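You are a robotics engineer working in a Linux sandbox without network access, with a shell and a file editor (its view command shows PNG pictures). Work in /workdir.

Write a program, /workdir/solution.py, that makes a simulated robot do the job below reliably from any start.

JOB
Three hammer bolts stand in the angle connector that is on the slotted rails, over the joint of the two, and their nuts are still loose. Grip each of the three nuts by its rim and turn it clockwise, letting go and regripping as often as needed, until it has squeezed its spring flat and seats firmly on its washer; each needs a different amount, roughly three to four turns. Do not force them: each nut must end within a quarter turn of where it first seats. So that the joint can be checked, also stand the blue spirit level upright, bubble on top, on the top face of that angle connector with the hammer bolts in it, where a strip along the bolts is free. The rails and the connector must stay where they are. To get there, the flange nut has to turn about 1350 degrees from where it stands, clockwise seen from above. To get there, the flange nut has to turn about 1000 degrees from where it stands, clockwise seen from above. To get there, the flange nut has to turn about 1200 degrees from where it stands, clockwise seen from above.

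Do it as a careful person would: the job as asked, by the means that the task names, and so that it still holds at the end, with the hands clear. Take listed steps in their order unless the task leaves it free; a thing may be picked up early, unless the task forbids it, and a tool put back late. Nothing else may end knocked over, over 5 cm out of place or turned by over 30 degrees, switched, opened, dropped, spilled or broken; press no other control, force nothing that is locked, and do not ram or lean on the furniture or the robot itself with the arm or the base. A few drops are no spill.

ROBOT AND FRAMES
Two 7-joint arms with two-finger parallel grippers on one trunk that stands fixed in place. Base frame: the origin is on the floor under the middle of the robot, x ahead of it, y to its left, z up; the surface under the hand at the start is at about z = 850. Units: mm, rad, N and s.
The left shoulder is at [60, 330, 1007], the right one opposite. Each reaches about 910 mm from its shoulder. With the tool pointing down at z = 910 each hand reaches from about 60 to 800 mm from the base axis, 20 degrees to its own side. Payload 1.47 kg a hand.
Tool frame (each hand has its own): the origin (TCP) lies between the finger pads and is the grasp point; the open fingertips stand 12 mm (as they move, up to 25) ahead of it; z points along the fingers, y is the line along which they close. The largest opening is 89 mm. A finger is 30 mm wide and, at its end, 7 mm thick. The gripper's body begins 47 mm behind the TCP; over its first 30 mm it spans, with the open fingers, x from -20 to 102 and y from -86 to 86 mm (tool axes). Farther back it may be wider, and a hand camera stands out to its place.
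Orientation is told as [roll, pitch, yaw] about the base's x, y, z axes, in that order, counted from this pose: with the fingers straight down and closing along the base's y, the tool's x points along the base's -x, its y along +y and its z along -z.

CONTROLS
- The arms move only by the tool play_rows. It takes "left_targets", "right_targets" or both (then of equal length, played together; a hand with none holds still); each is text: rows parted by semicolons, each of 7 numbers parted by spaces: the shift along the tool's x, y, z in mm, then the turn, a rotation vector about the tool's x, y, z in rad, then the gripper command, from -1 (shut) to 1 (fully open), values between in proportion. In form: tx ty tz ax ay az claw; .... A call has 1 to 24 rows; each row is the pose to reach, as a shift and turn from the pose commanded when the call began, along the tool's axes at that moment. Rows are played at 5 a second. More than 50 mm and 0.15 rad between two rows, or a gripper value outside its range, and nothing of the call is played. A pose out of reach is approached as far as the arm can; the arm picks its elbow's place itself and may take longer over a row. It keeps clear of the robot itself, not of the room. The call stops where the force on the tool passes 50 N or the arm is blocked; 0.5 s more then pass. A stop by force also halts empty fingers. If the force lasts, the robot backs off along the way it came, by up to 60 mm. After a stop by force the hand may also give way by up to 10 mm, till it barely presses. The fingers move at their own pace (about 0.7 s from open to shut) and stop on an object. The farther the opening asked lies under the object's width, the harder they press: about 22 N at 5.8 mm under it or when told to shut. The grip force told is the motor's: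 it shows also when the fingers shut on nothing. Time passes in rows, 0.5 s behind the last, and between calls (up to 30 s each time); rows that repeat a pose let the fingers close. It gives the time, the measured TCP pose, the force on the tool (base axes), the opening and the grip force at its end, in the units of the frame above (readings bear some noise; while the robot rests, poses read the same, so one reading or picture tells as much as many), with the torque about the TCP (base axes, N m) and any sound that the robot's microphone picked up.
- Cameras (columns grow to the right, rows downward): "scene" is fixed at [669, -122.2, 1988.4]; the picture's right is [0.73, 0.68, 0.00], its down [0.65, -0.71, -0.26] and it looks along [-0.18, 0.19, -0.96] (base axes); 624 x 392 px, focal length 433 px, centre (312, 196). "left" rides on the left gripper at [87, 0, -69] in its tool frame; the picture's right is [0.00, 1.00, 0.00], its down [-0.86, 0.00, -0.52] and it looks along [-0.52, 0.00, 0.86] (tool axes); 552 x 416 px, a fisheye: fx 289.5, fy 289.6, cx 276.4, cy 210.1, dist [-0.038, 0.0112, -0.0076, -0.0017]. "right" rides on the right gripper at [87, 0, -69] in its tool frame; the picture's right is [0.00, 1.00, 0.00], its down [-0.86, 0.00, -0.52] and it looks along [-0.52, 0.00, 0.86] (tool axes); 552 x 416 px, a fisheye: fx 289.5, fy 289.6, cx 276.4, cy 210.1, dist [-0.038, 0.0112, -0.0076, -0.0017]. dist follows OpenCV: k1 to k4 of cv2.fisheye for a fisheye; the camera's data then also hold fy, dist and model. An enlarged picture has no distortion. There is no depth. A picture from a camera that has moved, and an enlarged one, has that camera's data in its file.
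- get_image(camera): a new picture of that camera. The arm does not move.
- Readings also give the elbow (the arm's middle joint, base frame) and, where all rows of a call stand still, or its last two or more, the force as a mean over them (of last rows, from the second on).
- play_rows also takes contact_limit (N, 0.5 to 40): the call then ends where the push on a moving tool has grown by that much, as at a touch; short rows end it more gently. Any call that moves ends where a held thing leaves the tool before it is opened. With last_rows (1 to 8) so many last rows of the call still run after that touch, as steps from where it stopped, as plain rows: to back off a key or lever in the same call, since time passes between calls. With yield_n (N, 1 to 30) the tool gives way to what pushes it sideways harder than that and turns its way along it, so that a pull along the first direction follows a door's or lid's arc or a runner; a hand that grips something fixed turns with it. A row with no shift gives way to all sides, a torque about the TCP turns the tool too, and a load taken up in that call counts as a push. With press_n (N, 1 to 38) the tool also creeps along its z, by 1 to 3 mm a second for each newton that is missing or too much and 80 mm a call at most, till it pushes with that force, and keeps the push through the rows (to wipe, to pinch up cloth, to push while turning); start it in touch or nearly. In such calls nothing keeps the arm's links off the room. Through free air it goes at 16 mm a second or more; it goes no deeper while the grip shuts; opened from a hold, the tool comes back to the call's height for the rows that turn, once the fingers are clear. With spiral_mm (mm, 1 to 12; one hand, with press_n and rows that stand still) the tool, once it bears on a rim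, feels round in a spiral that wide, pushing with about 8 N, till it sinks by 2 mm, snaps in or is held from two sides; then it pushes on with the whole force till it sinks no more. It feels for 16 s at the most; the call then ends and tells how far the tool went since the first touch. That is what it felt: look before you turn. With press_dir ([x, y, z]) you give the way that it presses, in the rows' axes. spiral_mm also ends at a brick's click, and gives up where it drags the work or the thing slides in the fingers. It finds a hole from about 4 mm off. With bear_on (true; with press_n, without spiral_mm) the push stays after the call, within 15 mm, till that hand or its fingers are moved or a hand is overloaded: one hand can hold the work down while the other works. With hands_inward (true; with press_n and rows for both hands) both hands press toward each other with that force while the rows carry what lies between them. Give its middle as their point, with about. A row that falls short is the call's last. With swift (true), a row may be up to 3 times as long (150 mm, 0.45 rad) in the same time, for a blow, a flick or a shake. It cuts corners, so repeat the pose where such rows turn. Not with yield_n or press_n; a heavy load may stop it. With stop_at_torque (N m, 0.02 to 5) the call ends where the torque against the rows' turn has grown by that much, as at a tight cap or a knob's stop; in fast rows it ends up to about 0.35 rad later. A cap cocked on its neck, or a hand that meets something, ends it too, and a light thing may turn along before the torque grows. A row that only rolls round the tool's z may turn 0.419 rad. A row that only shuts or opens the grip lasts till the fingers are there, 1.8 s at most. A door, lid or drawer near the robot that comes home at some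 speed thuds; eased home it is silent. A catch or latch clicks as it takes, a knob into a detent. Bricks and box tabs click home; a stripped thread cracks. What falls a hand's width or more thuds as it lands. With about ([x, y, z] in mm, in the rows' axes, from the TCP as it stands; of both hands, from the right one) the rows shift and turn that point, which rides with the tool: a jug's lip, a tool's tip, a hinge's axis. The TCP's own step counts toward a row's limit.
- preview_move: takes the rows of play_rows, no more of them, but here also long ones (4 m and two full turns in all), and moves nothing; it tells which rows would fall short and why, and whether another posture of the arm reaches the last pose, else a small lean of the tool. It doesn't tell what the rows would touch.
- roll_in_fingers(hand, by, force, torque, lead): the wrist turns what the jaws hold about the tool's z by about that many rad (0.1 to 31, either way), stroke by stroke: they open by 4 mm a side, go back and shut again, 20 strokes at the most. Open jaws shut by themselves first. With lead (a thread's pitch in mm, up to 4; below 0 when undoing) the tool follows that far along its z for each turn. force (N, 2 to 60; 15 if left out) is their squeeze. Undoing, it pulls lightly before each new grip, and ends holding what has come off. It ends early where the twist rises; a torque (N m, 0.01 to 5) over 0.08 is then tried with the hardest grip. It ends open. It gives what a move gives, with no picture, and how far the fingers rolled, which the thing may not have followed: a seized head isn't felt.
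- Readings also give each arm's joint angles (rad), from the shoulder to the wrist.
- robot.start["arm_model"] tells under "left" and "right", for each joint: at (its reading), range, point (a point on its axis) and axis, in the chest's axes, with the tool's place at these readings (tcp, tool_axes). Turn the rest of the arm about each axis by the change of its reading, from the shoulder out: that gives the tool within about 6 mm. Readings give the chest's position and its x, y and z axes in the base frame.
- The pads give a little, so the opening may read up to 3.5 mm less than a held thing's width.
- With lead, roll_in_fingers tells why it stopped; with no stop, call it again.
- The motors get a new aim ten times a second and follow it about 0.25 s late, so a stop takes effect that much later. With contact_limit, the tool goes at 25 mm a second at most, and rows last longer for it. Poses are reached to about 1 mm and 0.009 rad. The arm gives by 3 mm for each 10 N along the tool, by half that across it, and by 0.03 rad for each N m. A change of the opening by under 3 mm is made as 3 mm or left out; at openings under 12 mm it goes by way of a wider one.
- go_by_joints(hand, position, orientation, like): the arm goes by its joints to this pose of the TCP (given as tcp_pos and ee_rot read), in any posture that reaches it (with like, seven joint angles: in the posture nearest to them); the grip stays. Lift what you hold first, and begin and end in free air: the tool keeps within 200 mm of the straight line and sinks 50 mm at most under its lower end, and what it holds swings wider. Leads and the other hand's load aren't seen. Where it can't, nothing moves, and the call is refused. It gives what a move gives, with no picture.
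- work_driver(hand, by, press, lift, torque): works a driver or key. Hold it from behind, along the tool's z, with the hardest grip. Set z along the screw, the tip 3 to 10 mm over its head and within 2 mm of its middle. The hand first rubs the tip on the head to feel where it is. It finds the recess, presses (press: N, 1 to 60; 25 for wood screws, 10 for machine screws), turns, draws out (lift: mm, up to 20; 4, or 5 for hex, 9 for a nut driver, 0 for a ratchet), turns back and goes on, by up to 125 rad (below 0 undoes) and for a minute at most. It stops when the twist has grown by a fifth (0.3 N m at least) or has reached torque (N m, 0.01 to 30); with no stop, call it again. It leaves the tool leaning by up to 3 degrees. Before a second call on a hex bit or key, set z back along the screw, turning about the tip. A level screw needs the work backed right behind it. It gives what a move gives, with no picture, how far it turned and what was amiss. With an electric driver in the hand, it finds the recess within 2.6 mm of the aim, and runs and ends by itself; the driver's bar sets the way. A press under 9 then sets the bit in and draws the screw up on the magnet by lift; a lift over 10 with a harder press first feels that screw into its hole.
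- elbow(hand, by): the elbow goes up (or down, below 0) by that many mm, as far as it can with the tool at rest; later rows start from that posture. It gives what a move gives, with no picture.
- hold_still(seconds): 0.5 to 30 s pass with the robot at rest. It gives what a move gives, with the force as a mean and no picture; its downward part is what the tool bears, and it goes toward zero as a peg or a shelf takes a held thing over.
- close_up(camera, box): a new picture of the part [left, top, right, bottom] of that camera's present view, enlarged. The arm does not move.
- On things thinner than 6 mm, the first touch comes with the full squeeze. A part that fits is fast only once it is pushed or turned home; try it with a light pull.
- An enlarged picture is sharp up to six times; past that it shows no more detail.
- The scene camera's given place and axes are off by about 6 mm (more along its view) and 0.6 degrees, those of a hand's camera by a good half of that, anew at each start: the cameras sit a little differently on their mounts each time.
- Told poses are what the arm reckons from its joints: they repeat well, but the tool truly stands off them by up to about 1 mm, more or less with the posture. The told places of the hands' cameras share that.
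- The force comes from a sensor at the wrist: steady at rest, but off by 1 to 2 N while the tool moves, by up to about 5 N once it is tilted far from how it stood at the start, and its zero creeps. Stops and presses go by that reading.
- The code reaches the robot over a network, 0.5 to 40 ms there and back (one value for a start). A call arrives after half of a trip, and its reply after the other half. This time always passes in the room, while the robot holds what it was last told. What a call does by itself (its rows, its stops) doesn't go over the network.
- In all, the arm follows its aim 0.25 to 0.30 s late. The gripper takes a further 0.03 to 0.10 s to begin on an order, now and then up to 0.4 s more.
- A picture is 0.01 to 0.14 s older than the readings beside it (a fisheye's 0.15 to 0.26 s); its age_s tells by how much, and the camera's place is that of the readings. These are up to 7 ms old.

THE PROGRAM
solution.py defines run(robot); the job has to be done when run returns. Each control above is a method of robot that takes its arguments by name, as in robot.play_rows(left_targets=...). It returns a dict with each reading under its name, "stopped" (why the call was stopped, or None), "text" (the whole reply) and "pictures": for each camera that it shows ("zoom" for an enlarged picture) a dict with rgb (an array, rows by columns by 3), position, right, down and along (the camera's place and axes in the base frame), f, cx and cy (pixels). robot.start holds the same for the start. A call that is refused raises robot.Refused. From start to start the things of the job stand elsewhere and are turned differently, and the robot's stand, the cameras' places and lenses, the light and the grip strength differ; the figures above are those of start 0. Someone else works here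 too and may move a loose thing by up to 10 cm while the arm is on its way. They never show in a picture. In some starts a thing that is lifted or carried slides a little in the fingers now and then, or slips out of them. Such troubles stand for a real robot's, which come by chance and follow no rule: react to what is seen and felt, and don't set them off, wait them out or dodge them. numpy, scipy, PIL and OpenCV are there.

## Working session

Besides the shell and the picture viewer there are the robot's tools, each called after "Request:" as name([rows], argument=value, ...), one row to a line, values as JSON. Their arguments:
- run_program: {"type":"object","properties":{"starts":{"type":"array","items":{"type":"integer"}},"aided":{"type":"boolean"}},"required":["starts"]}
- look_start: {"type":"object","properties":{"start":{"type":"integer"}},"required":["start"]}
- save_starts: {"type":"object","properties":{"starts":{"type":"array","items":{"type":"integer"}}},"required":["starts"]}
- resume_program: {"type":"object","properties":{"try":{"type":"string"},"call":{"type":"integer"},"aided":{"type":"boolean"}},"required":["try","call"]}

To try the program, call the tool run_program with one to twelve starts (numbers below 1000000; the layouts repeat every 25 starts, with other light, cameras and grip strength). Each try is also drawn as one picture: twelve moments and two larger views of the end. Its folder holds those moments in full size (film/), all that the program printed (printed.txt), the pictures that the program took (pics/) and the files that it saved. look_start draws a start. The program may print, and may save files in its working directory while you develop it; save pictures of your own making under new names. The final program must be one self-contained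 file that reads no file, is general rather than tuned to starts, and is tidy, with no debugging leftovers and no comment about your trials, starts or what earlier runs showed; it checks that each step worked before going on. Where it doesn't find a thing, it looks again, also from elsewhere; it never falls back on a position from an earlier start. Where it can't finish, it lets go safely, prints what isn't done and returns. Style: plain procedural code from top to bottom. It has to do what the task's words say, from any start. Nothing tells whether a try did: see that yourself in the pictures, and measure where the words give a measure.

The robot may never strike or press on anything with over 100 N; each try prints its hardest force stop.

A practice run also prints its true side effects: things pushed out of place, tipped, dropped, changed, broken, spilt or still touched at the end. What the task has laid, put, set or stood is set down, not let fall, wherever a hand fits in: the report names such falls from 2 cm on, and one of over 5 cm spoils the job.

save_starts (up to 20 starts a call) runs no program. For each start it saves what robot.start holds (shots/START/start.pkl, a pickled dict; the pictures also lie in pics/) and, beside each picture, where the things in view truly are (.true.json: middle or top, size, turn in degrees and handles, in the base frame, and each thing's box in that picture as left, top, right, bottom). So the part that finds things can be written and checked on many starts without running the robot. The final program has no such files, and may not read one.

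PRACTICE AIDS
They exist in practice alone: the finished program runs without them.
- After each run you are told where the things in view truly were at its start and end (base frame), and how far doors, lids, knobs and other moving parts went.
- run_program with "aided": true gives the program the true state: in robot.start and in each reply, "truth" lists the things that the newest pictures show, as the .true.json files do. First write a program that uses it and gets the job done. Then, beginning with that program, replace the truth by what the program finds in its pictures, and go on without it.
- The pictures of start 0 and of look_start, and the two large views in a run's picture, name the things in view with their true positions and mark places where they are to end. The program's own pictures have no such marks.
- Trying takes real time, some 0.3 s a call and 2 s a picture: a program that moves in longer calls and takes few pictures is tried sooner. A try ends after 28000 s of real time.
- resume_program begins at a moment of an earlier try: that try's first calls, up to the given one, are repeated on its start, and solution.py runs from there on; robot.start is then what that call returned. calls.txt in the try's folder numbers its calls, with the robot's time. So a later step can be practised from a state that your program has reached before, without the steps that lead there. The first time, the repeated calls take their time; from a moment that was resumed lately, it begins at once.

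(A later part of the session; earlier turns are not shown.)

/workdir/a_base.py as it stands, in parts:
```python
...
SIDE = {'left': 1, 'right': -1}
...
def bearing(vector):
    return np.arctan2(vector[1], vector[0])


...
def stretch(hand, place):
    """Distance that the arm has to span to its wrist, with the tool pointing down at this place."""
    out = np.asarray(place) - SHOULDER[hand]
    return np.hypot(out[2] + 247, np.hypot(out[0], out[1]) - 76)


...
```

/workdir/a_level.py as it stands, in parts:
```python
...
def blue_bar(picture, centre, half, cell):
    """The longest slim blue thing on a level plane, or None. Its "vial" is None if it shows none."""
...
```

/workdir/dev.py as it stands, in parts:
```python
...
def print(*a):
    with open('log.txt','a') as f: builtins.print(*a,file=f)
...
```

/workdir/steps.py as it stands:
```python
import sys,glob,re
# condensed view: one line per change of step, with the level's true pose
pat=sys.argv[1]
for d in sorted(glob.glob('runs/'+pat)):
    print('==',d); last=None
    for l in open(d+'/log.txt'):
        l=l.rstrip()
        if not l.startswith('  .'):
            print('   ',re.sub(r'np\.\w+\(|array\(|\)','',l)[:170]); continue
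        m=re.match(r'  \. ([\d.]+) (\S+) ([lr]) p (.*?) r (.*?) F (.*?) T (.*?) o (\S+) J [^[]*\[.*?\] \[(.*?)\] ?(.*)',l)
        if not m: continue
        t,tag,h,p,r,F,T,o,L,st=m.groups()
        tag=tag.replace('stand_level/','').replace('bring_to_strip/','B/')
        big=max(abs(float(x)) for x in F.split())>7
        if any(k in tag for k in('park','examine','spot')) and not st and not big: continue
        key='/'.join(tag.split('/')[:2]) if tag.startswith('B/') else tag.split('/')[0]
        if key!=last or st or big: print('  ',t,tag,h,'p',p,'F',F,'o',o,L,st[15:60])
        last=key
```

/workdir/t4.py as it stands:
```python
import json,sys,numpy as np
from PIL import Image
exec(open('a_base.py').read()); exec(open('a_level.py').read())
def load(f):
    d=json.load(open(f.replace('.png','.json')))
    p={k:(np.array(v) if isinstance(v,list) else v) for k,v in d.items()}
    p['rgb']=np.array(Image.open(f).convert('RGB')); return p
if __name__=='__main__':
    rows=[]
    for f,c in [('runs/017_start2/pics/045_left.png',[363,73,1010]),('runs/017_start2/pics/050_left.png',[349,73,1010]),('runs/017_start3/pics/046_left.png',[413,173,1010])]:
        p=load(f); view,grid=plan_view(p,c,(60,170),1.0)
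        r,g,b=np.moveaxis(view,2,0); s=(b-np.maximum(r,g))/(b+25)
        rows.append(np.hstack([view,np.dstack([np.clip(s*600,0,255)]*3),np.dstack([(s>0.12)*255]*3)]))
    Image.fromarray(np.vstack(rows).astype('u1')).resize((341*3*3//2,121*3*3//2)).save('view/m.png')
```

Request:
run_program(starts=[527,529,532], aided=true)

```text
start 527: the program ran to its end; ended at 321 s after 198 calls; force stops 0; side effects: none; picture: runs/029_start527/film.png
truly, at the start (base frame, mm): flange nut middle [403.0, -102.0, 975.0], turned to 700.0 degrees (shut 0.0, open 2051.0); flange nut middle [401.0, -2.0, 974.0], turned to 1050.0 degrees (shut 0.0, open 2051.0); flange nut middle [400.0, 98.0, 975.0], turned to 850.0 degrees (shut 0.0, open 2051.0); spirit level middle [810.0, 142.0, 876.0], turned -13.0 degrees; angle connector middle [384.0, 73.0, 916.0], turned 90.0 degrees; sprung washer middle [403.0, -102.0, 961.0], slid to 8.0 (shut 0.0, open 18.0); hammer bolt middle [403.0, -102.0, 965.0], turned 91.0 degrees; sprung washer middle [401.0, -2.0, 961.0], slid to 8.0 (shut 0.0, open 18.0); hammer bolt middle [401.0, -2.0, 965.0], turned 91.0 degrees; sprung washer middle [400.0, 98.0, 961.0], slid to 8.0 (shut 0.0, open 18.0); hammer bolt middle [400.0, 98.0, 965.0], turned 90.0 degrees; slotted rail middle [405.0, -242.0, 900.0], turned 91.0 degrees
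truly, at the end (base frame, mm): flange nut middle [403.0, -102.0, 969.0], turned to 2055.7 degrees (shut 0.0, open 2051.0); flange nut middle [401.0, -2.0, 969.0], turned to 2055.0 degrees (shut 0.0, open 2051.0); flange nut middle [400.0, 98.0, 969.0], turned to 2055.4 degrees (shut 0.0, open 2051.0); spirit level middle [362.0, 74.0, 984.0], turned -89.0 degrees; angle connector middle [384.0, 73.0, 916.0], turned 90.0 degrees; slotted rail middle [400.0, 341.0, 900.0], turned 90.0 degrees; direction switch middle [516.0, -573.0, 1013.0], slid to 5.0 (shut -5.0, open 5.0); impact wrench middle [527.0, -579.0, 993.0], turned -95.0 degrees; slotted rail middle [405.0, -242.0, 900.0], turned 91.0 degrees; pack release key middle [472.0, -574.0, 921.0], slid to -0.0 (shut 0.0, open 4.0); sprung washer middle [403.0, -102.0, 961.0], slid to 7.9 (shut 0.0, open 18.0); hammer bolt middle [403.0, -102.0, 965.0], turned 88.0 degrees; sprung washer middle [400.0, 98.0, 961.0], slid to 7.9 (shut 0.0, open 18.0); hammer bolt middle [400.0, 98.0, 965.0], turned 86.0 degrees
truly, parts that move: flange nut turns from 0 (shut) to 2051 (open) degrees: 700 at the start, 700 to 700 on the way, 700 at the end; flange nut turns from 0 (shut) to 2051 (open) degrees: 1050 at the start, 1050 to 1050 on the way, 1050 at the end; flange nut turns from 0 (shut) to 2051 (open) degrees: 850 at the start, 850 to 850 on the way, 850 at the end; sprung washer slides from 0 (shut) to 18 (open) mm: 8 at the start, 7.9 to 8 on the way, 7.9 at the end; direction switch slides from -5 (shut) to 5 (open) mm: 5 at the start, 5 to 5 on the way, 5 at the end; wrench trigger slides from 0 (shut) to 8 (open) mm: -0 at the start, -0 to -0 on the way, -0 at the end; pack release key slides from 0 (shut) to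 4 (open) mm: -0 at the start, -0 to -0 on the way, -0 at the end; flange nut turns from 0 (shut) to 3703 (open) degrees: -0 at the start, -0 to -0 on the way, -0 at the end

start 529: the program ran to its end; ended at 331 s after 199 calls; force stops 0; side effects: none; picture: runs/029_start529/film.png
truly, at the start (base frame, mm): flange nut middle [503.0, -202.0, 975.0], turned to 700.0 degrees (shut 0.0, open 2051.0); flange nut middle [501.0, -102.0, 974.0], turned to 1050.0 degrees (shut 0.0, open 2051.0); flange nut middle [500.0, -2.0, 975.0], turned to 850.0 degrees (shut 0.0, open 2051.0); spirit level middle [833.0, 91.0, 876.0], turned 117.0 degrees; angle connector middle [484.0, -27.0, 916.0], turned 90.0 degrees; sprung washer middle [500.0, -2.0, 961.0], slid to 8.0 (shut 0.0, open 18.0); hammer bolt middle [500.0, -2.0, 965.0], turned 90.0 degrees; sprung washer middle [501.0, -102.0, 961.0], slid to 8.0 (shut 0.0, open 18.0); hammer bolt middle [501.0, -102.0, 965.0], turned 91.0 degrees; slotted rail middle [500.0, 241.0, 900.0], turned 90.0 degrees; sprung washer middle [503.0, -202.0, 961.0], slid to 8.0 (shut 0.0, open 18.0); hammer bolt middle [503.0, -202.0, 965.0], turned 91.0 degrees; slotted rail middle [505.0, -342.0, 900.0], turned 91.0 degrees
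truly, at the end (base frame, mm): flange nut middle [503.0, -202.0, 969.0], turned to 2055.8 degrees (shut 0.0, open 2051.0); flange nut middle [501.0, -102.0, 969.0], turned to 2055.2 degrees (shut 0.0, open 2051.0); flange nut middle [500.0, -2.0, 969.0], turned to 2054.4 degrees (shut 0.0, open 2051.0); spirit level middle [463.0, -29.0, 984.0], turned 91.0 degrees; angle connector middle [484.0, -27.0, 916.0], turned 90.0 degrees; slotted rail middle [505.0, -342.0, 900.0], turned 91.0 degrees; sprung washer middle [503.0, -202.0, 961.0], slid to 7.9 (shut 0.0, open 18.0); hammer bolt middle [503.0, -202.0, 965.0], turned 90.0 degrees; slotted rail middle [500.0, 241.0, 900.0], turned 90.0 degrees
truly, parts that move: flange nut turns from 0 (shut) to 2051 (open) degrees: 700 at the start, 700 to 700 on the way, 700 at the end; flange nut turns from 0 (shut) to 2051 (open) degrees: 1050 at the start, 1050 to 1056.5 on the way, 1056.5 at the end; flange nut turns from 0 (shut) to 2051 (open) degrees: 850 at the start, 850 to 850 on the way, 850 at the end; sprung washer slides from 0 (shut) to 18 (open) mm: 8 at the start, 7.9 to 8 on the way, 7.9 at the end; direction switch slides from -5 (shut) to 5 (open) mm: 5 at the start, 5 to 5 on the way, 5 at the end; flange nut turns from 0 (shut) to 3703 (open) degrees: -0 at the start, -0 to -0 on the way, -0 at the end; pack release key slides from 0 (shut) to 4 (open) mm: -0 at the start, -0 to -0 on the way, -0 at the end; flange nut turns from 0 (shut) to 2051 (open) degrees: 879.7 at the start, 879.6 to 879.7 on the way, 879.6 at the end

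start 532: the program ran to its end; ended at 338 s after 199 calls; force stops 0; side effects: none; picture: runs/029_start532/film.png
truly, at the start (base frame, mm): flange nut middle [503.0, -102.0, 975.0], turned to 700.0 degrees (shut 0.0, open 2051.0); flange nut middle [501.0, -2.0, 974.0], turned to 1050.0 degrees (shut 0.0, open 2051.0); flange nut middle [500.0, 98.0, 975.0], turned to 850.0 degrees (shut 0.0, open 2051.0); spirit level middle [794.0, 110.0, 876.0], turned -33.0 degrees; angle connector middle [484.0, 73.0, 916.0], turned 90.0 degrees; sprung washer middle [500.0, 98.0, 961.0], slid to 8.0 (shut 0.0, open 18.0); hammer bolt middle [500.0, 98.0, 965.0], turned 90.0 degrees; sprung washer middle [501.0, -2.0, 961.0], slid to 8.0 (shut 0.0, open 18.0); hammer bolt middle [501.0, -2.0, 965.0], turned 91.0 degrees; sprung washer middle [503.0, -102.0, 961.0], slid to 8.0 (shut 0.0, open 18.0); hammer bolt middle [503.0, -102.0, 965.0], turned 91.0 degrees; slotted rail middle [500.0, 341.0, 900.0], turned 90.0 degrees
truly, at the end (base frame, mm): flange nut middle [503.0, -101.0, 969.0], turned to 2054.9 degrees (shut 0.0, open 2051.0); flange nut middle [501.0, -1.0, 969.0], turned to 2055.1 degrees (shut 0.0, open 2051.0); flange nut middle [500.0, 98.0, 969.0], turned to 2053.6 degrees (shut 0.0, open 2051.0); spirit level middle [462.0, 74.0, 984.0], turned -89.0 degrees; angle connector middle [484.0, 73.0, 916.0], turned 90.0 degrees; slotted rail middle [500.0, 341.0, 900.0], turned 90.0 degrees; slotted rail middle [505.0, -242.0, 900.0], turned 91.0 degrees; direction switch middle [616.0, -573.0, 1013.0], slid to 5.0 (shut -5.0, open 5.0)
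truly, parts that move: flange nut turns from 0 (shut) to 2051 (open) degrees: 700 at the start, 700 to 700.4 on the way, 700.4 at the end; flange nut turns from 0 (shut) to 2051 (open) degrees: 1050 at the start, 1049.8 to 1050 on the way, 1049.8 at the end; flange nut turns from 0 (shut) to 2051 (open) degrees: 850 at the start, 849.6 to 850 on the way, 849.6 at the end; sprung washer slides from 0 (shut) to 18 (open) mm: 8 at the start, 7.9 to 8 on the way, 7.9 at the end; direction switch slides from -5 (shut) to 5 (open) mm: 5 at the start, 5 to 5 on the way, 5 at the end; flange nut turns from 0 (shut) to 3703 (open) degrees: -0 at the start, -0 to -0 on the way, -0 at the end; flange nut turns from 0 (shut) to 2051 (open) degrees: 880.7 at the start, 880.7 to 881.3 on the way, 881.3 at the end; flange nut turns from 0 (shut) to 2051 (open) degrees: 1062.2 at the start, 1062.2 to 1062.4 on the way, 1062.4 at the end
```

```bash
cd /workdir && python steps.py '029_start527' | grep -vE "seat_nut|feel_strip|find_nuts" | cut -c1-190
```

```text
== runs/029_start527
   270.9 pull_near/grip_level/travel l p 663.6 177.2 1054.0 F 0.1 -0.2 0.1 o 45.7 (810, 142, 876, -13, 0) 
   294.4 B/lift_level/grip_level/travel l p 573.8 125.2 1055.6 F 0.1 0.0 0.2 o 45.7 (636, 115, 876, -89, 0) 
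   308.3 B/carry l p 361.5 72.3 1069.3 F 0.2 0.3 -4.3 o 22.0 (362, 74, 1058, -89, 0) 
   311.4 B/set_down l p 361.5 71.7 1007.2 F 0.1 0.4 -4.1 o 22.0 (362, 74, 995, -89, 0) 
   313.9 B/set_down l p 361.8 71.6 995.7 F 0.0 0.2 -2.8 o 22.0 (362, 74, 984, -89, 0) 9 (left hand): the force on the tool changed
    The nuts are seated and the level stands on the connector.
```

```bash
cd /workdir && for s in 529 527; do awk 'NR>=168' runs/028_start$s/calls.txt | awk '{printf "%s:%s%s ", $1,$2,($4=="get_image"?"I\n":($4=="hold_still"?"H":($4=="go_by_joints"?"J":"")))}' ; echo; echo; done | cut -c1-330
cat > t8.py <<'EOF'
import glob,sys
from t4 import *
for s in (529,527):
  for f in sorted(glob.glob(f'runs/028_start{s}/pics/*.png')):
    if int(f.split('/')[-1][:3])<190 or 'scene' in f: continue
    p=load(f); bar=blue_bar(p,np.array([*p['position'][:2],872]),(170,170),1.0)
    print(s,f.split('/')[-1], bar and (bar['centre'].round(), round(np.degrees(bearing(bar['way']))), round(bar['width']), None if bar['vial'] is None else (bar['vial']-bar['centre']).round()), bar and [round(stretch(h,[*bar['centre'][:2],913])) for h in SIDE])
EOF
python t8.py
```

```text
168:283.2 169:284.6 170:287.2 171:288.5 172:290.8 173:292.4 174:294.2 175:295.1 176:297.0 177:299.6 178:299.6I
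 179:303.4 180:303.4I
 181:304.8 182:306.1 183:307.3 184:309.8 185:310.6 186:311.5 187:312.5H 188:313.2 189:314.0 190:315.7 191:316.7H 192:319.8 193:319.8I
 194:323.8 195:323.8I
 196:325.3 197:327.1 198:328.4 199:332.9 200:333.8 201:337.6 202:337.6I
 203:342.1 204:342.1I
 205:343.6 206:346.5 207:347.8 208:351.9 209:352.8 210:356.6 211:356.6I
 212:360.8 213:360.8I
 214:361.8 215:364.5 216:365.8 217:370.2 218:371.3 219:375.0 220:375.0I
 221:379.8 222:379.8I
 223:381.1 224:384.1 225:385.1 226:390.0 227:390.7 228:394.6 229:394.6I
 230:398.6 231:398.6I
 232:400.0 233:402.9 234:404.1 235:408.6 236:409.3 237:413.1 238:413.1I
 239:417.4 240:417.4I
 241:418.2 242:421.1 243:422.1 244:427.0 245:427.8 246:431.5 247:431.5I
 248:435.8 249:435.9I
 250:437.2 251:440.1 252:441.9 253:446.8 254:447.6 255:452.3 256:452.3I
 257:455.6 258:455.6I
 259:457.2 260:458.9 261:460.4 262:463.8 263:465.1 264:466.8 265:469.0 266:470.1 267:471.2 268:472.4 269:475.1 270:475.1I
 271:478.0 272:478.0I
 273:480.5 274:481.6 275:482.7 276:485.3 277:486.6 278:487.5 279:488.5H 280:489.3 281:490.2 282:492.1 283:497.6 284:499.7 285:503.5 286:504.5H 287:508.8 288:508.8I
 289:512.6 290:512.6I
 291:514.0 292:515.2 293:517.1 294:520.5 295:522.2 296:523.1 297:524.1H 298:526.0 299:527.0H 300:527.6 301:531.6 302:531.6I
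 303:535.4 304:535.4I
 305:536.8 306:538.0 307:539.2 308:541.8 309:543.5 310:544.2 311:545.2H 312:546.2H 313:546.8 314:550.0 315:550.0I
 316:553.0 317:553.0I
 318:554.5 319:555.7 320:557.0 321:559.6 322:560.9 323:562.5 324:563.5H 325:564.2 326:565.1 327:567.0 328:568.7 329:572.4 330:575.0 331:577.9 332:580.2 333:581.5 334:582.7 335:583.8 336:587.5 337:590.0 338:592.3 339:596.3 340:599.0 341:600.7 342:602.1 343:602.8 344:606.5 345:609.1 346:609.1I
 347:611.5 

168:275.2 169:277.7 170:278.9 171:282.2 172:283.7 173:284.9 174:285.8 175:287.1 176:290.0 177:290.0I
 178:293.2 179:293.2I
 180:294.4 181:295.7 182:296.9 183:299.4 184:300.6 185:301.5 186:302.5H 187:303.3 188:304.0 189:305.4 190:306.4H 191:307.3 192:311.1 193:311.1I
 194:315.1 195:315.1I
 196:316.3 197:317.5 198:318.8 199:321.4 200:322.6 201:323.4 202:324.4H 203:325.4H 204:326.1 205:329.5 206:329.5I
 207:332.8 208:332.8I
 209:334.2 210:335.6 211:336.7 212:339.3 213:340.6 214:341.3 215:342.3H 216:343.2 217:344.0 218:345.8 219:346.8H 220:349.7 221:349.8I
 222:352.9 223:352.9I
 224:354.1 225:355.4 226:356.7 227:359.3 228:361.0 229:361.9 230:362.9H 231:363.6 232:364.4 233:366.4 234:367.9 235:369.3 236:370.3H 237:373.2 238:373.2I
 239:376.1 240:376.1I
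 241:378.0 242:384.7 243:387.0 244:389.0 245:391.1 246:394.8 247:394.9I
 248:398.7 249:398.7I
 250:401.0 251:402.3 252:404.9 253:406.1 254:407.0 255:408.1H 256:409.0 257:409.8 258:411.4 259:412.4H 260:413.1 261:416.6 262:416.7I
 263:419.9 264:419.9I
 265:422.4 266:429.1 267:431.4 268:432.7 269:434.1 270:437.2 271:437.2I
 272:440.2 273:440.3I
 274:442.5 275:443.8 276:446.4 277:447.6 278:448.4 279:449.4H 280:450.2 281:450.9 282:452.7 283:453.7H 284:456.5 285:456.5I
 286:459.6 287:459.6I
 288:460.8 289:462.0 290:463.1 291:465.7 292:467.3 293:468.1 294:469.1H 295:470.1 296:470.8 297:472.6 298:473.5 299:476.4 300:477.4H 301:480.6 302:480.6I
 303:483.9 304:483.9I
 305:485.9 306:486.9 307:489.0 308:491.6 309:493.6 310:494.5 311:495.5H 312:496.4 313:497.3 314:499.1 315:500.4 316:504.3 317:506.8 318:509.8 319:512.1 320:513.4 321:514.6 322:515.5 323:518.5 324:520.2 325:521.5J 326:524.6 327:527.8 328:529.7 329:531.4 330:532.6 331:533.3 332:535.5 333:535.5I
 334:537.7 

529 200_left.png (array([779., 195., 872.]), 116, 28, None) [673, 829]
529 215_left.png (array([654., 163., 872.]), 91, 29, array([0., 0., 0.])) [562, 712]
529 231_left.png (array([787., 295., 872.]), 96, 51, None) [669, 895]
529 241_left.png (array([787., 295., 872.]), 96, 51, None) [670, 896]
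529 251_left.png (array([786., 295., 872.]), 96, 51, None) [669, 895]
529 260_left.png (array([787., 294., 872.]), 96, 52, None) [669, 895]
529 269_left.png (array([786., 295., 872.]), 96, 51, None) [669, 895]
529 278_left.png (array([786., 295., 872.]), 96, 51, None) [669, 895]
529 287_left.png (array([787., 295., 872.]), 96, 52, None) [669, 895]
529 296_left.png (array([780., 292., 872.]), 98, 52, None) [662, 888]
529 310_left.png (array([660., 193., 872.]), 91, 52, array([-12.,  -0.,   0.])) [561, 735]
529 329_right.png (array([ 641., -110.,  872.]), 98, 51, array([14.,  2.,  0.])) [670, 566]
529 343_right.png (array([ 646., -109.,  872.]), 92, 51, array([14.,  1.,  0.])) [674, 571]
529 356_right.png (array([ 651., -109.,  872.]), 93, 51, array([14.,  1.,  0.])) [678, 576]
529 386_right.png (array([448., -14., 872.]), 92, 40, None) [468, 451]
527 199_left.png (array([685., 174., 872.]), 167, 25, None) [589, 743]
527 213_left.png (array([633., 119., 872.]), 91, 26, array([1., 0., 0.])) [556, 670]
527 230_left.png (array([673., 117., 872.]), 91, 51, array([15.,  0.,  0.])) [593, 700]
527 244_left.png (array([673., 117., 872.]), 91, 51, array([15.,  0.,  0.])) [593, 700]
527 260_left.png (array([650., 125., 872.]), 92, 52, array([15.,  0.,  0.])) [570, 686]
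527 278_left.png (array([535.,  53., 872.]), 100, 51, array([15.,  3.,  0.])) [498, 556]
527 288_left.png (array([547.,  55., 872.]), 98, 52, array([15.,  2.,  0.])) [507, 566]
527 304_left.png (array([537.,  54., 872.]), 94, 51, array([15.,  1.,  0.])) [500, 558]
527 313_left.png (array([548.,  53., 872.]), 95, 52, array([15.,  1.,  0.])) [509, 565]
527 327_left.png (array([549.,  62., 872.]), 85, 52, array([15., -1.,  0.])) [506, 572]
527 345_right.png (array([655., -45., 872.]), 90, 53, array([15., -0.,  0.])) [645, 603]
527 376_left.png (array([354.,  54., 872.]), 91, 38, None) [361, 435]
```

```bash
cd /workdir && cat a_base.py a_nuts.py a_level.py a_run2.py dev.py > solution.py
```

```text
(no output)
```

Request:
resume_program(try="028_start527", call=193, aided=true)

```text
start 527: the program ran to its end; ended at 571 s after 166 calls; force stops 0; side effects: spirit level tipped; picture: runs/030_start527/film.png
truly, at the start (base frame, mm): flange nut middle [403.0, -102.0, 975.0], turned to 700.0 degrees (shut 0.0, open 2051.0); flange nut middle [401.0, -2.0, 974.0], turned to 1050.0 degrees (shut 0.0, open 2051.0); flange nut middle [400.0, 98.0, 975.0], turned to 850.0 degrees (shut 0.0, open 2051.0); spirit level middle [810.0, 142.0, 876.0], turned -13.0 degrees; angle connector middle [384.0, 73.0, 916.0], turned 90.0 degrees; sprung washer middle [403.0, -102.0, 961.0], slid to 8.0 (shut 0.0, open 18.0); hammer bolt middle [403.0, -102.0, 965.0], turned 91.0 degrees; sprung washer middle [401.0, -2.0, 961.0], slid to 8.0 (shut 0.0, open 18.0); hammer bolt middle [401.0, -2.0, 965.0], turned 91.0 degrees; sprung washer middle [400.0, 98.0, 961.0], slid to 8.0 (shut 0.0, open 18.0); hammer bolt middle [400.0, 98.0, 965.0], turned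 90.0 degrees; slotted rail middle [405.0, -242.0, 900.0], turned 91.0 degrees
truly, at the end (base frame, mm): flange nut middle [402.0, -102.0, 969.0], turned to 2053.7 degrees (shut 0.0, open 2051.0); flange nut middle [402.0, -2.0, 969.0], turned to 2054.1 degrees (shut 0.0, open 2051.0); flange nut middle [401.0, 98.0, 969.0], turned to 2055.4 degrees (shut 0.0, open 2051.0); spirit level middle [684.0, -123.0, 876.0], turned -113.0 degrees; angle connector middle [385.0, 73.0, 916.0], turned 90.0 degrees; slotted rail middle [400.0, 341.0, 900.0], turned 90.0 degrees; direction switch middle [516.0, -573.0, 1013.0], slid to 5.0 (shut -5.0, open 5.0); impact wrench middle [527.0, -579.0, 993.0], turned -95.0 degrees; slotted rail middle [405.0, -242.0, 900.0], turned 91.0 degrees; pack release key middle [472.0, -574.0, 921.0], slid to -0.0 (shut 0.0, open 4.0); sprung washer middle [402.0, -102.0, 961.0], slid to 7.9 (shut 0.0, open 18.0); hammer bolt middle [402.0, -102.0, 965.0], turned 91.0 degrees; sprung washer middle [401.0, 98.0, 961.0], slid to 7.9 (shut 0.0, open 18.0); hammer bolt middle [401.0, 98.0, 965.0], turned 86.0 degrees
truly, parts that move: flange nut turns from 0 (shut) to 2051 (open) degrees: 700 at the start, 700 to 700 on the way, 700 at the end; flange nut turns from 0 (shut) to 2051 (open) degrees: 1050 at the start, 1042.9 to 1050 on the way, 1042.9 at the end; flange nut turns from 0 (shut) to 2051 (open) degrees: 850 at the start, 850 to 850 on the way, 850 at the end; sprung washer slides from 0 (shut) to 18 (open) mm: 8 at the start, -0 to 8 on the way, 7.9 at the end; direction switch slides from -5 (shut) to 5 (open) mm: 5 at the start, 5 to 5 on the way, 5 at the end; wrench trigger slides from 0 (shut) to 8 (open) mm: -0 at the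 start, -0 to -0 on the way, -0 at the end; pack release key slides from 0 (shut) to 4 (open) mm: -0 at the start, -0 to -0 on the way, -0 at the end; flange nut turns from 0 (shut) to 3703 (open) degrees: -0 at the start, -0 to -0 on the way, -0 at the end
```

```bash
cd /workdir && grep -vE "park|get_image" runs/030_start527/log.txt | sed -E 's/ J [^[]*\[[^]]*\]//; s/stand_level\///; s/bring_to_strip/B/; s/ r -?0.0. -?0.0. / y /' | cut -c1-190 | head -70
```

```text
  . 315.2 examine_level/examine_level/travel l p 612.9 123.0 1055.2 y 2.78 F 0.1 0.3 -0.3 T -0.05 0.01 0.01 o 88.9 [(674, 116, 861, -89, 90)] 
EXAM [673. 102. 875.] -> (array([673., 116., 872.]), np.float64(91.0), np.float64(51.5), np.True_, True)
  . 316.7 B/lift_level/grip_level/travel l p 613.0 123.4 1055.1 y 1.58 F 0.3 0.2 0.0 T -0.02 0.03 0.03 o 76.0 [(674, 116, 861, -89, 90)] 
  . 317.8 B/lift_level/grip_level/travel l p 671.7 151.1 1055.0 y 1.58 F -0.1 0.1 0.2 T -0.01 -0.01 0.01 o 76.0 [(674, 116, 861, -89, 90)] 
  . 319.0 B/lift_level/grip_level l p 672.2 150.1 928.5 y 1.59 F -0.3 -0.5 0.7 T 0.04 -0.02 0.01 o 76.0 [(674, 116, 861, -89, 90)] 
  . 321.6 B/lift_level/grip_level l p 671.9 151.7 876.0 y 1.59 F 0.0 0.0 0.2 T 0.01 0.00 0.02 o 76.0 [(674, 116, 861, -89, 90)] 
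  . 322.9 B/lift_level/grip_level l p 672.4 151.8 876.5 y 1.59 F -0.3 0.0 0.6 T 0.04 0.17 0.13 o 51.8 [(673, 116, 861, -89, 90)] 
  . 324.0 B/lift_level/carry l p 672.6 151.4 896.9 y 1.59 F 0.9 -0.2 0.4 T 0.03 0.08 0.02 o 29.9 [(673, 116, 861, -88, 90)] stopped in row 1 (left hand): the held thing left the tool; 
  . B/lift_level/put_back hold_still {'seconds': 0.5} [(673, 116, 861, -88, 90)]
  . 332.4 examine_level/examine_level/travel l p 613.5 123.9 1054.6 y 2.78 F 0.0 0.0 0.2 T -0.02 0.00 0.00 o 88.9 [(673, 116, 861, -88, 90)] 
EXAM [672. 102. 875.] -> (array([672., 115., 872.]), np.float64(91.5), np.float64(51.4), np.True_, True)
  . 334.5 B/lift_level/grip_level/travel l p 613.8 123.2 1054.8 y 1.60 F 0.0 0.2 0.0 T -0.03 -0.01 0.01 o 76.0 [(673, 116, 861, -88, 90)] 
  . 335.6 B/lift_level/grip_level/travel l p 671.3 150.5 1054.2 y 1.60 F 0.3 0.3 0.0 T -0.03 0.05 0.01 o 76.0 [(673, 116, 861, -88, 90)] 
  . 336.8 B/lift_level/grip_level l p 671.3 150.0 928.1 y 1.60 F -0.1 0.1 0.8 T 0.00 -0.01 0.02 o 76.0 [(673, 116, 861, -88, 90)] 
  . 339.3 B/lift_level/grip_level l p 671.0 150.1 875.8 y 1.60 F 0.3 -0.2 0.4 T 0.02 0.04 0.01 o 76.0 [(673, 116, 861, -88, 90)] 
  . 340.6 B/lift_level/grip_level l p 671.2 149.7 877.1 y 1.60 F -1.5 -0.1 1.4 T 0.13 -0.10 0.06 o 51.8 [(672, 116, 861, -88, 90)] 
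  . 341.5 B/lift_level/carry l p 670.7 149.9 896.9 y 1.60 F 0.1 -0.1 -3.8 T 0.14 0.01 0.03 o 51.8 [(672, 116, 881, -88, 90)] 
  . B/lift_level/hangs_well hold_still {'seconds': 0.5} [(672, 116, 881, -88, 90)]
  . 343.3 B/lift_level/carry l p 670.8 150.2 896.4 y 1.58 F 0.0 0.0 -3.9 T 0.15 -0.01 0.02 o 51.8 [(671, 116, 880, -89, 90)] 
  . 344.1 B/lift_level/carry l p 648.4 156.7 895.8 y 1.58 F -0.1 0.0 -4.2 T 0.14 -0.01 0.03 o 51.8 [(649, 123, 880, -89, 90)] 
  . 346.1 B/lift_level/carry l p 647.7 157.7 1053.8 y 1.58 F -0.1 0.1 0.1 T -0.02 0.00 0.02 o 0.0 [(649, 120, 861, -89, 90)] stopped in row 6 (left hand): the held thing left the tool;  hear
  . B/lift_level/put_back hold_still {'seconds': 0.5} [(649, 120, 861, -89, 90)]
  . 354.1 examine_level/examine_level/travel l p 590.6 130.5 1055.0 y 2.78 F -0.1 0.0 0.3 T 0.01 -0.02 0.01 o 88.9 [(649, 120, 861, -89, 90)] 
EXAM [648. 107. 875.] -> (array([648., 122., 872.]), np.float64(90.8), np.float64(51.7), np.True_, True)
  . 355.4 B/lift_level/grip_level/travel l p 590.8 130.3 1054.9 y 1.58 F -0.1 0.0 0.0 T 0.01 -0.02 0.01 o 76.0 [(649, 120, 861, -89, 90)] 
  . 356.7 B/lift_level/grip_level/travel l p 648.4 157.1 1055.5 y 1.59 F -0.2 0.2 -0.2 T -0.04 -0.04 0.01 o 76.0 [(649, 120, 861, -89, 90)] 
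  . 358.0 B/lift_level/grip_level l p 647.7 157.4 926.8 y 1.59 F 0.0 0.4 0.1 T -0.04 0.00 0.02 o 76.0 [(649, 120, 861, -89, 90)] 
  . 360.6 B/lift_level/grip_level l p 648.0 156.8 876.9 y 1.59 F -0.2 0.1 0.2 T -0.02 -0.03 0.02 o 76.0 [(649, 120, 861, -89, 90)] 
  . 361.8 B/lift_level/grip_level l p 647.8 156.7 876.9 y 1.59 F 0.1 -0.1 0.0 T 0.40 -0.07 -0.11 o 51.8 [(648, 120, 861, -89, 90)] 
  . 362.9 B/lift_level/carry l p 648.1 157.4 896.8 y 1.58 F -0.2 0.3 -3.9 T 0.12 -0.04 0.01 o 51.8 [(648, 121, 881, -89, 90)] 
  . B/lift_level/hangs_well hold_still {'seconds': 0.5} [(648, 121, 881, -89, 90)]
  . 364.6 B/lift_level/carry l p 647.8 157.0 897.5 y 1.58 F -0.1 0.2 -4.0 T 0.13 -0.03 0.01 o 51.8 [(648, 121, 881, -89, 90)] 
  . 365.4 B/lift_level/carry l p 647.8 157.0 897.5 y 1.58 F -0.2 0.4 -4.1 T 0.10 -0.04 0.01 o 51.8 [(648, 121, 881, -89, 90)] 
  . 367.1 B/lift_level/carry l p 647.4 156.2 1054.7 y 1.58 F 0.0 0.0 -4.6 T 0.14 -0.02 0.03 o 51.8 [(648, 120, 1038, -89, 90)] 
  . 368.5 B/hand_over/carry l p 559.2 120.3 1090.2 y 1.59 F 0.0 0.4 -4.1 T 0.09 0.00 0.01 o 51.8 [(560, 84, 1074, -89, 90)] 
  . 369.8 B/hand_over/carry l p 566.6 67.3 1089.6 r -0.35 -0.00 1.58 F 0.1 -0.1 0.2 T 0.02 -0.01 0.01 o 0.0 [(547, 44, 861, -77, 90)] stopped in row 4 (left hand): the held thing left the to
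  . B/put_back hold_still {'seconds': 0.5} [(547, 44, 861, -77, 90)]
  . 377.5 examine_level/examine_level/travel l p 495.3 64.1 1054.1 y 2.59 F -0.2 0.1 0.2 T -0.02 -0.04 0.02 o 88.9 [(547, 44, 861, -77, 90)] 
EXAM [548.  31. 875.] -> (array([546.,  44., 872.]), np.float64(103.1), np.float64(51.4), np.True_, True)
  . 379.6 B/lift_level/grip_level/travel l p 539.1 79.7 1055.6 y 1.80 F -0.6 0.4 -0.1 T -0.06 -0.08 0.00 o 76.0 [(547, 44, 861, -77, 90)] 
  . 381.6 B/lift_level/grip_level l p 538.7 77.9 925.8 y 1.80 F 0.0 0.2 0.1 T -0.02 0.00 0.02 o 76.0 [(547, 44, 861, -77, 90)] 
  . 384.1 B/lift_level/grip_level l p 538.8 78.8 877.1 y 1.80 F 0.1 0.1 0.1 T -0.01 0.03 0.02 o 76.0 [(547, 44, 861, -77, 90)] 
  . 385.4 B/lift_level/grip_level l p 538.9 78.7 877.0 y 1.80 F 0.4 0.3 0.4 T -0.09 -0.10 -0.01 o 51.8 [(547, 44, 861, -77, 90)] 
  . 386.3 B/lift_level/carry l p 538.8 78.9 896.9 y 1.80 F -0.1 0.1 -4.3 T 0.14 0.01 0.02 o 51.8 [(547, 44, 881, -77, 90)] 
  . B/lift_level/hangs_well hold_still {'seconds': 0.5} [(547, 44, 880, -77, 90)]
  . 388.7 B/lift_level/carry l p 539.4 79.7 897.4 y 1.60 F 0.1 0.2 0.1 T -0.02 0.02 0.01 o 0.0 [(547, 43, 861, -81, 90)] stopped in row 3 (left hand): the held thing left the tool; 
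  . B/lift_level/put_back hold_still {'seconds': 0.5} [(547, 43, 861, -81, 90)]
  . 397.0 examine_level/examine_level/travel l p 494.6 62.7 1054.5 y 2.59 F 0.2 0.4 0.4 T -0.05 0.03 0.02 o 88.9 [(547, 43, 861, -81, 90)] 
EXAM [548.  30. 875.] -> (array([547.,  44., 872.]), np.float64(99.6), np.float64(51.7), np.True_, True)
  . 399.3 B/lift_level/grip_level/travel l p 540.9 79.1 1055.0 y 1.74 F 0.3 0.1 0.1 T -0.01 0.04 0.01 o 75.6 [(547, 43, 861, -81, 90)] 
  . 400.4 B/lift_level/grip_level l p 541.3 78.4 926.8 y 1.74 F -0.3 -0.1 0.2 T 0.02 -0.04 0.02 o 75.6 [(547, 43, 861, -81, 90)] 
  . 403.0 B/lift_level/grip_level l p 540.7 78.7 876.4 y 1.74 F 0.3 0.4 -0.1 T -0.05 0.05 0.02 o 75.6 [(547, 43, 861, -81, 90)] 
  . 404.7 B/lift_level/grip_level l p 540.7 78.7 876.4 y 1.74 F 0.7 0.9 0.0 T -0.21 0.10 -0.06 o 51.8 [(547, 43, 861, -81, 90)] 
  . 405.6 B/lift_level/carry l p 540.4 78.1 896.9 y 1.74 F 0.0 0.5 -4.3 T 0.08 0.02 0.01 o 51.8 [(547, 42, 881, -81, 90)] 
  . B/lift_level/hangs_well hold_still {'seconds': 0.5} [(547, 42, 881, -81, 90)]
  . 407.6 B/lift_level/carry l p 540.8 78.3 897.0 y 1.59 F 0.2 0.0 -4.3 T 0.16 0.03 0.01 o 51.8 [(541, 42, 881, -89, 90)] 
  . 408.3 B/lift_level/carry l p 540.9 78.4 896.7 y 1.59 F 0.2 0.2 -4.1 T 0.14 0.04 0.01 o 51.8 [(541, 42, 881, -89, 90)] 
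  . 410.0 B/lift_level/carry l p 541.2 79.2 1023.7 y 1.59 F -0.2 0.3 0.0 T -0.03 -0.03 0.02 o 0.0 [(541, 44, 861, -92, 90)] stopped in row 5 (left hand): the held thing left the tool; 
  . B/lift_level/put_back hold_still {'seconds': 0.5} [(541, 44, 861, -92, 90)]
  . 417.8 examine_level/examine_level/travel l p 489.9 64.6 1053.9 y 2.59 F -0.2 0.3 -0.2 T -0.04 -0.04 0.02 o 88.9 [(541, 44, 861, -92, 90)] 
EXAM [542.  32. 875.] -> (array([541.,  45., 872.]), np.float64(88.2), np.float64(51.6), np.True_, True)
  . 419.7 draw_from_rail/travel l p 540.8 45.8 1054.1 y -3.13 F 0.0 0.2 -0.3 T -0.01 0.01 0.01 o 69.8 [(541, 44, 861, -92, 90)] 
  . 426.4 draw_from_rail l p 540.1 45.5 900.9 y -3.13 F 0.2 0.1 -0.1 T -0.01 0.02 0.01 o 69.8 [(541, 44, 861, -92, 90)] 
  . 428.5 draw_from_rail l p 540.7 44.7 890.6 y -3.13 F 0.5 0.6 0.9 T -0.02 0.04 0.02 o 69.8 [(541, 44, 861, -92, 90)] stopped in row 8 (left hand): the force on the tool changed 
  . 430.2 draw_from_rail l p 551.2 45.1 890.2 y -3.13 F -2.6 0.8 8.0 T 0.02 0.02 -0.04 o 70.6 [(549, 44, 861, -92, 90)] 
  . 437.8 examine_level/examine_level/travel l p 497.6 63.1 1054.5 y 2.60 F -0.1 0.1 0.2 T 0.01 -0.02 0.02 o 88.6 [(549, 44, 861, -92, 90)] 
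EXAM [551.  31. 875.] -> (array([549.,  45., 872.]), np.float64(88.3), np.float64(51.5), np.True_, True)
  . 439.2 B/lift_level/grip_level/travel l p 497.7 62.8 1055.1 y 1.54 F 0.2 0.1 -0.2 T 0.00 0.01 0.01 o 75.6 [(549, 44, 861, -92, 90)] 
  . 440.4 B/lift_level/grip_level/travel l p 551.2 80.8 1055.2 y 1.54 F 0.0 0.3 0.1 T -0.02 -0.01 0.02 o 75.6 [(549, 44, 861, -92, 90)] 
  . 441.6 B/lift_level/grip_level l p 550.1 79.8 927.5 y 1.54 F -0.1 0.1 0.1 T 0.00 -0.01 0.02 o 75.6 [(549, 44, 861, -92, 90)] 
```

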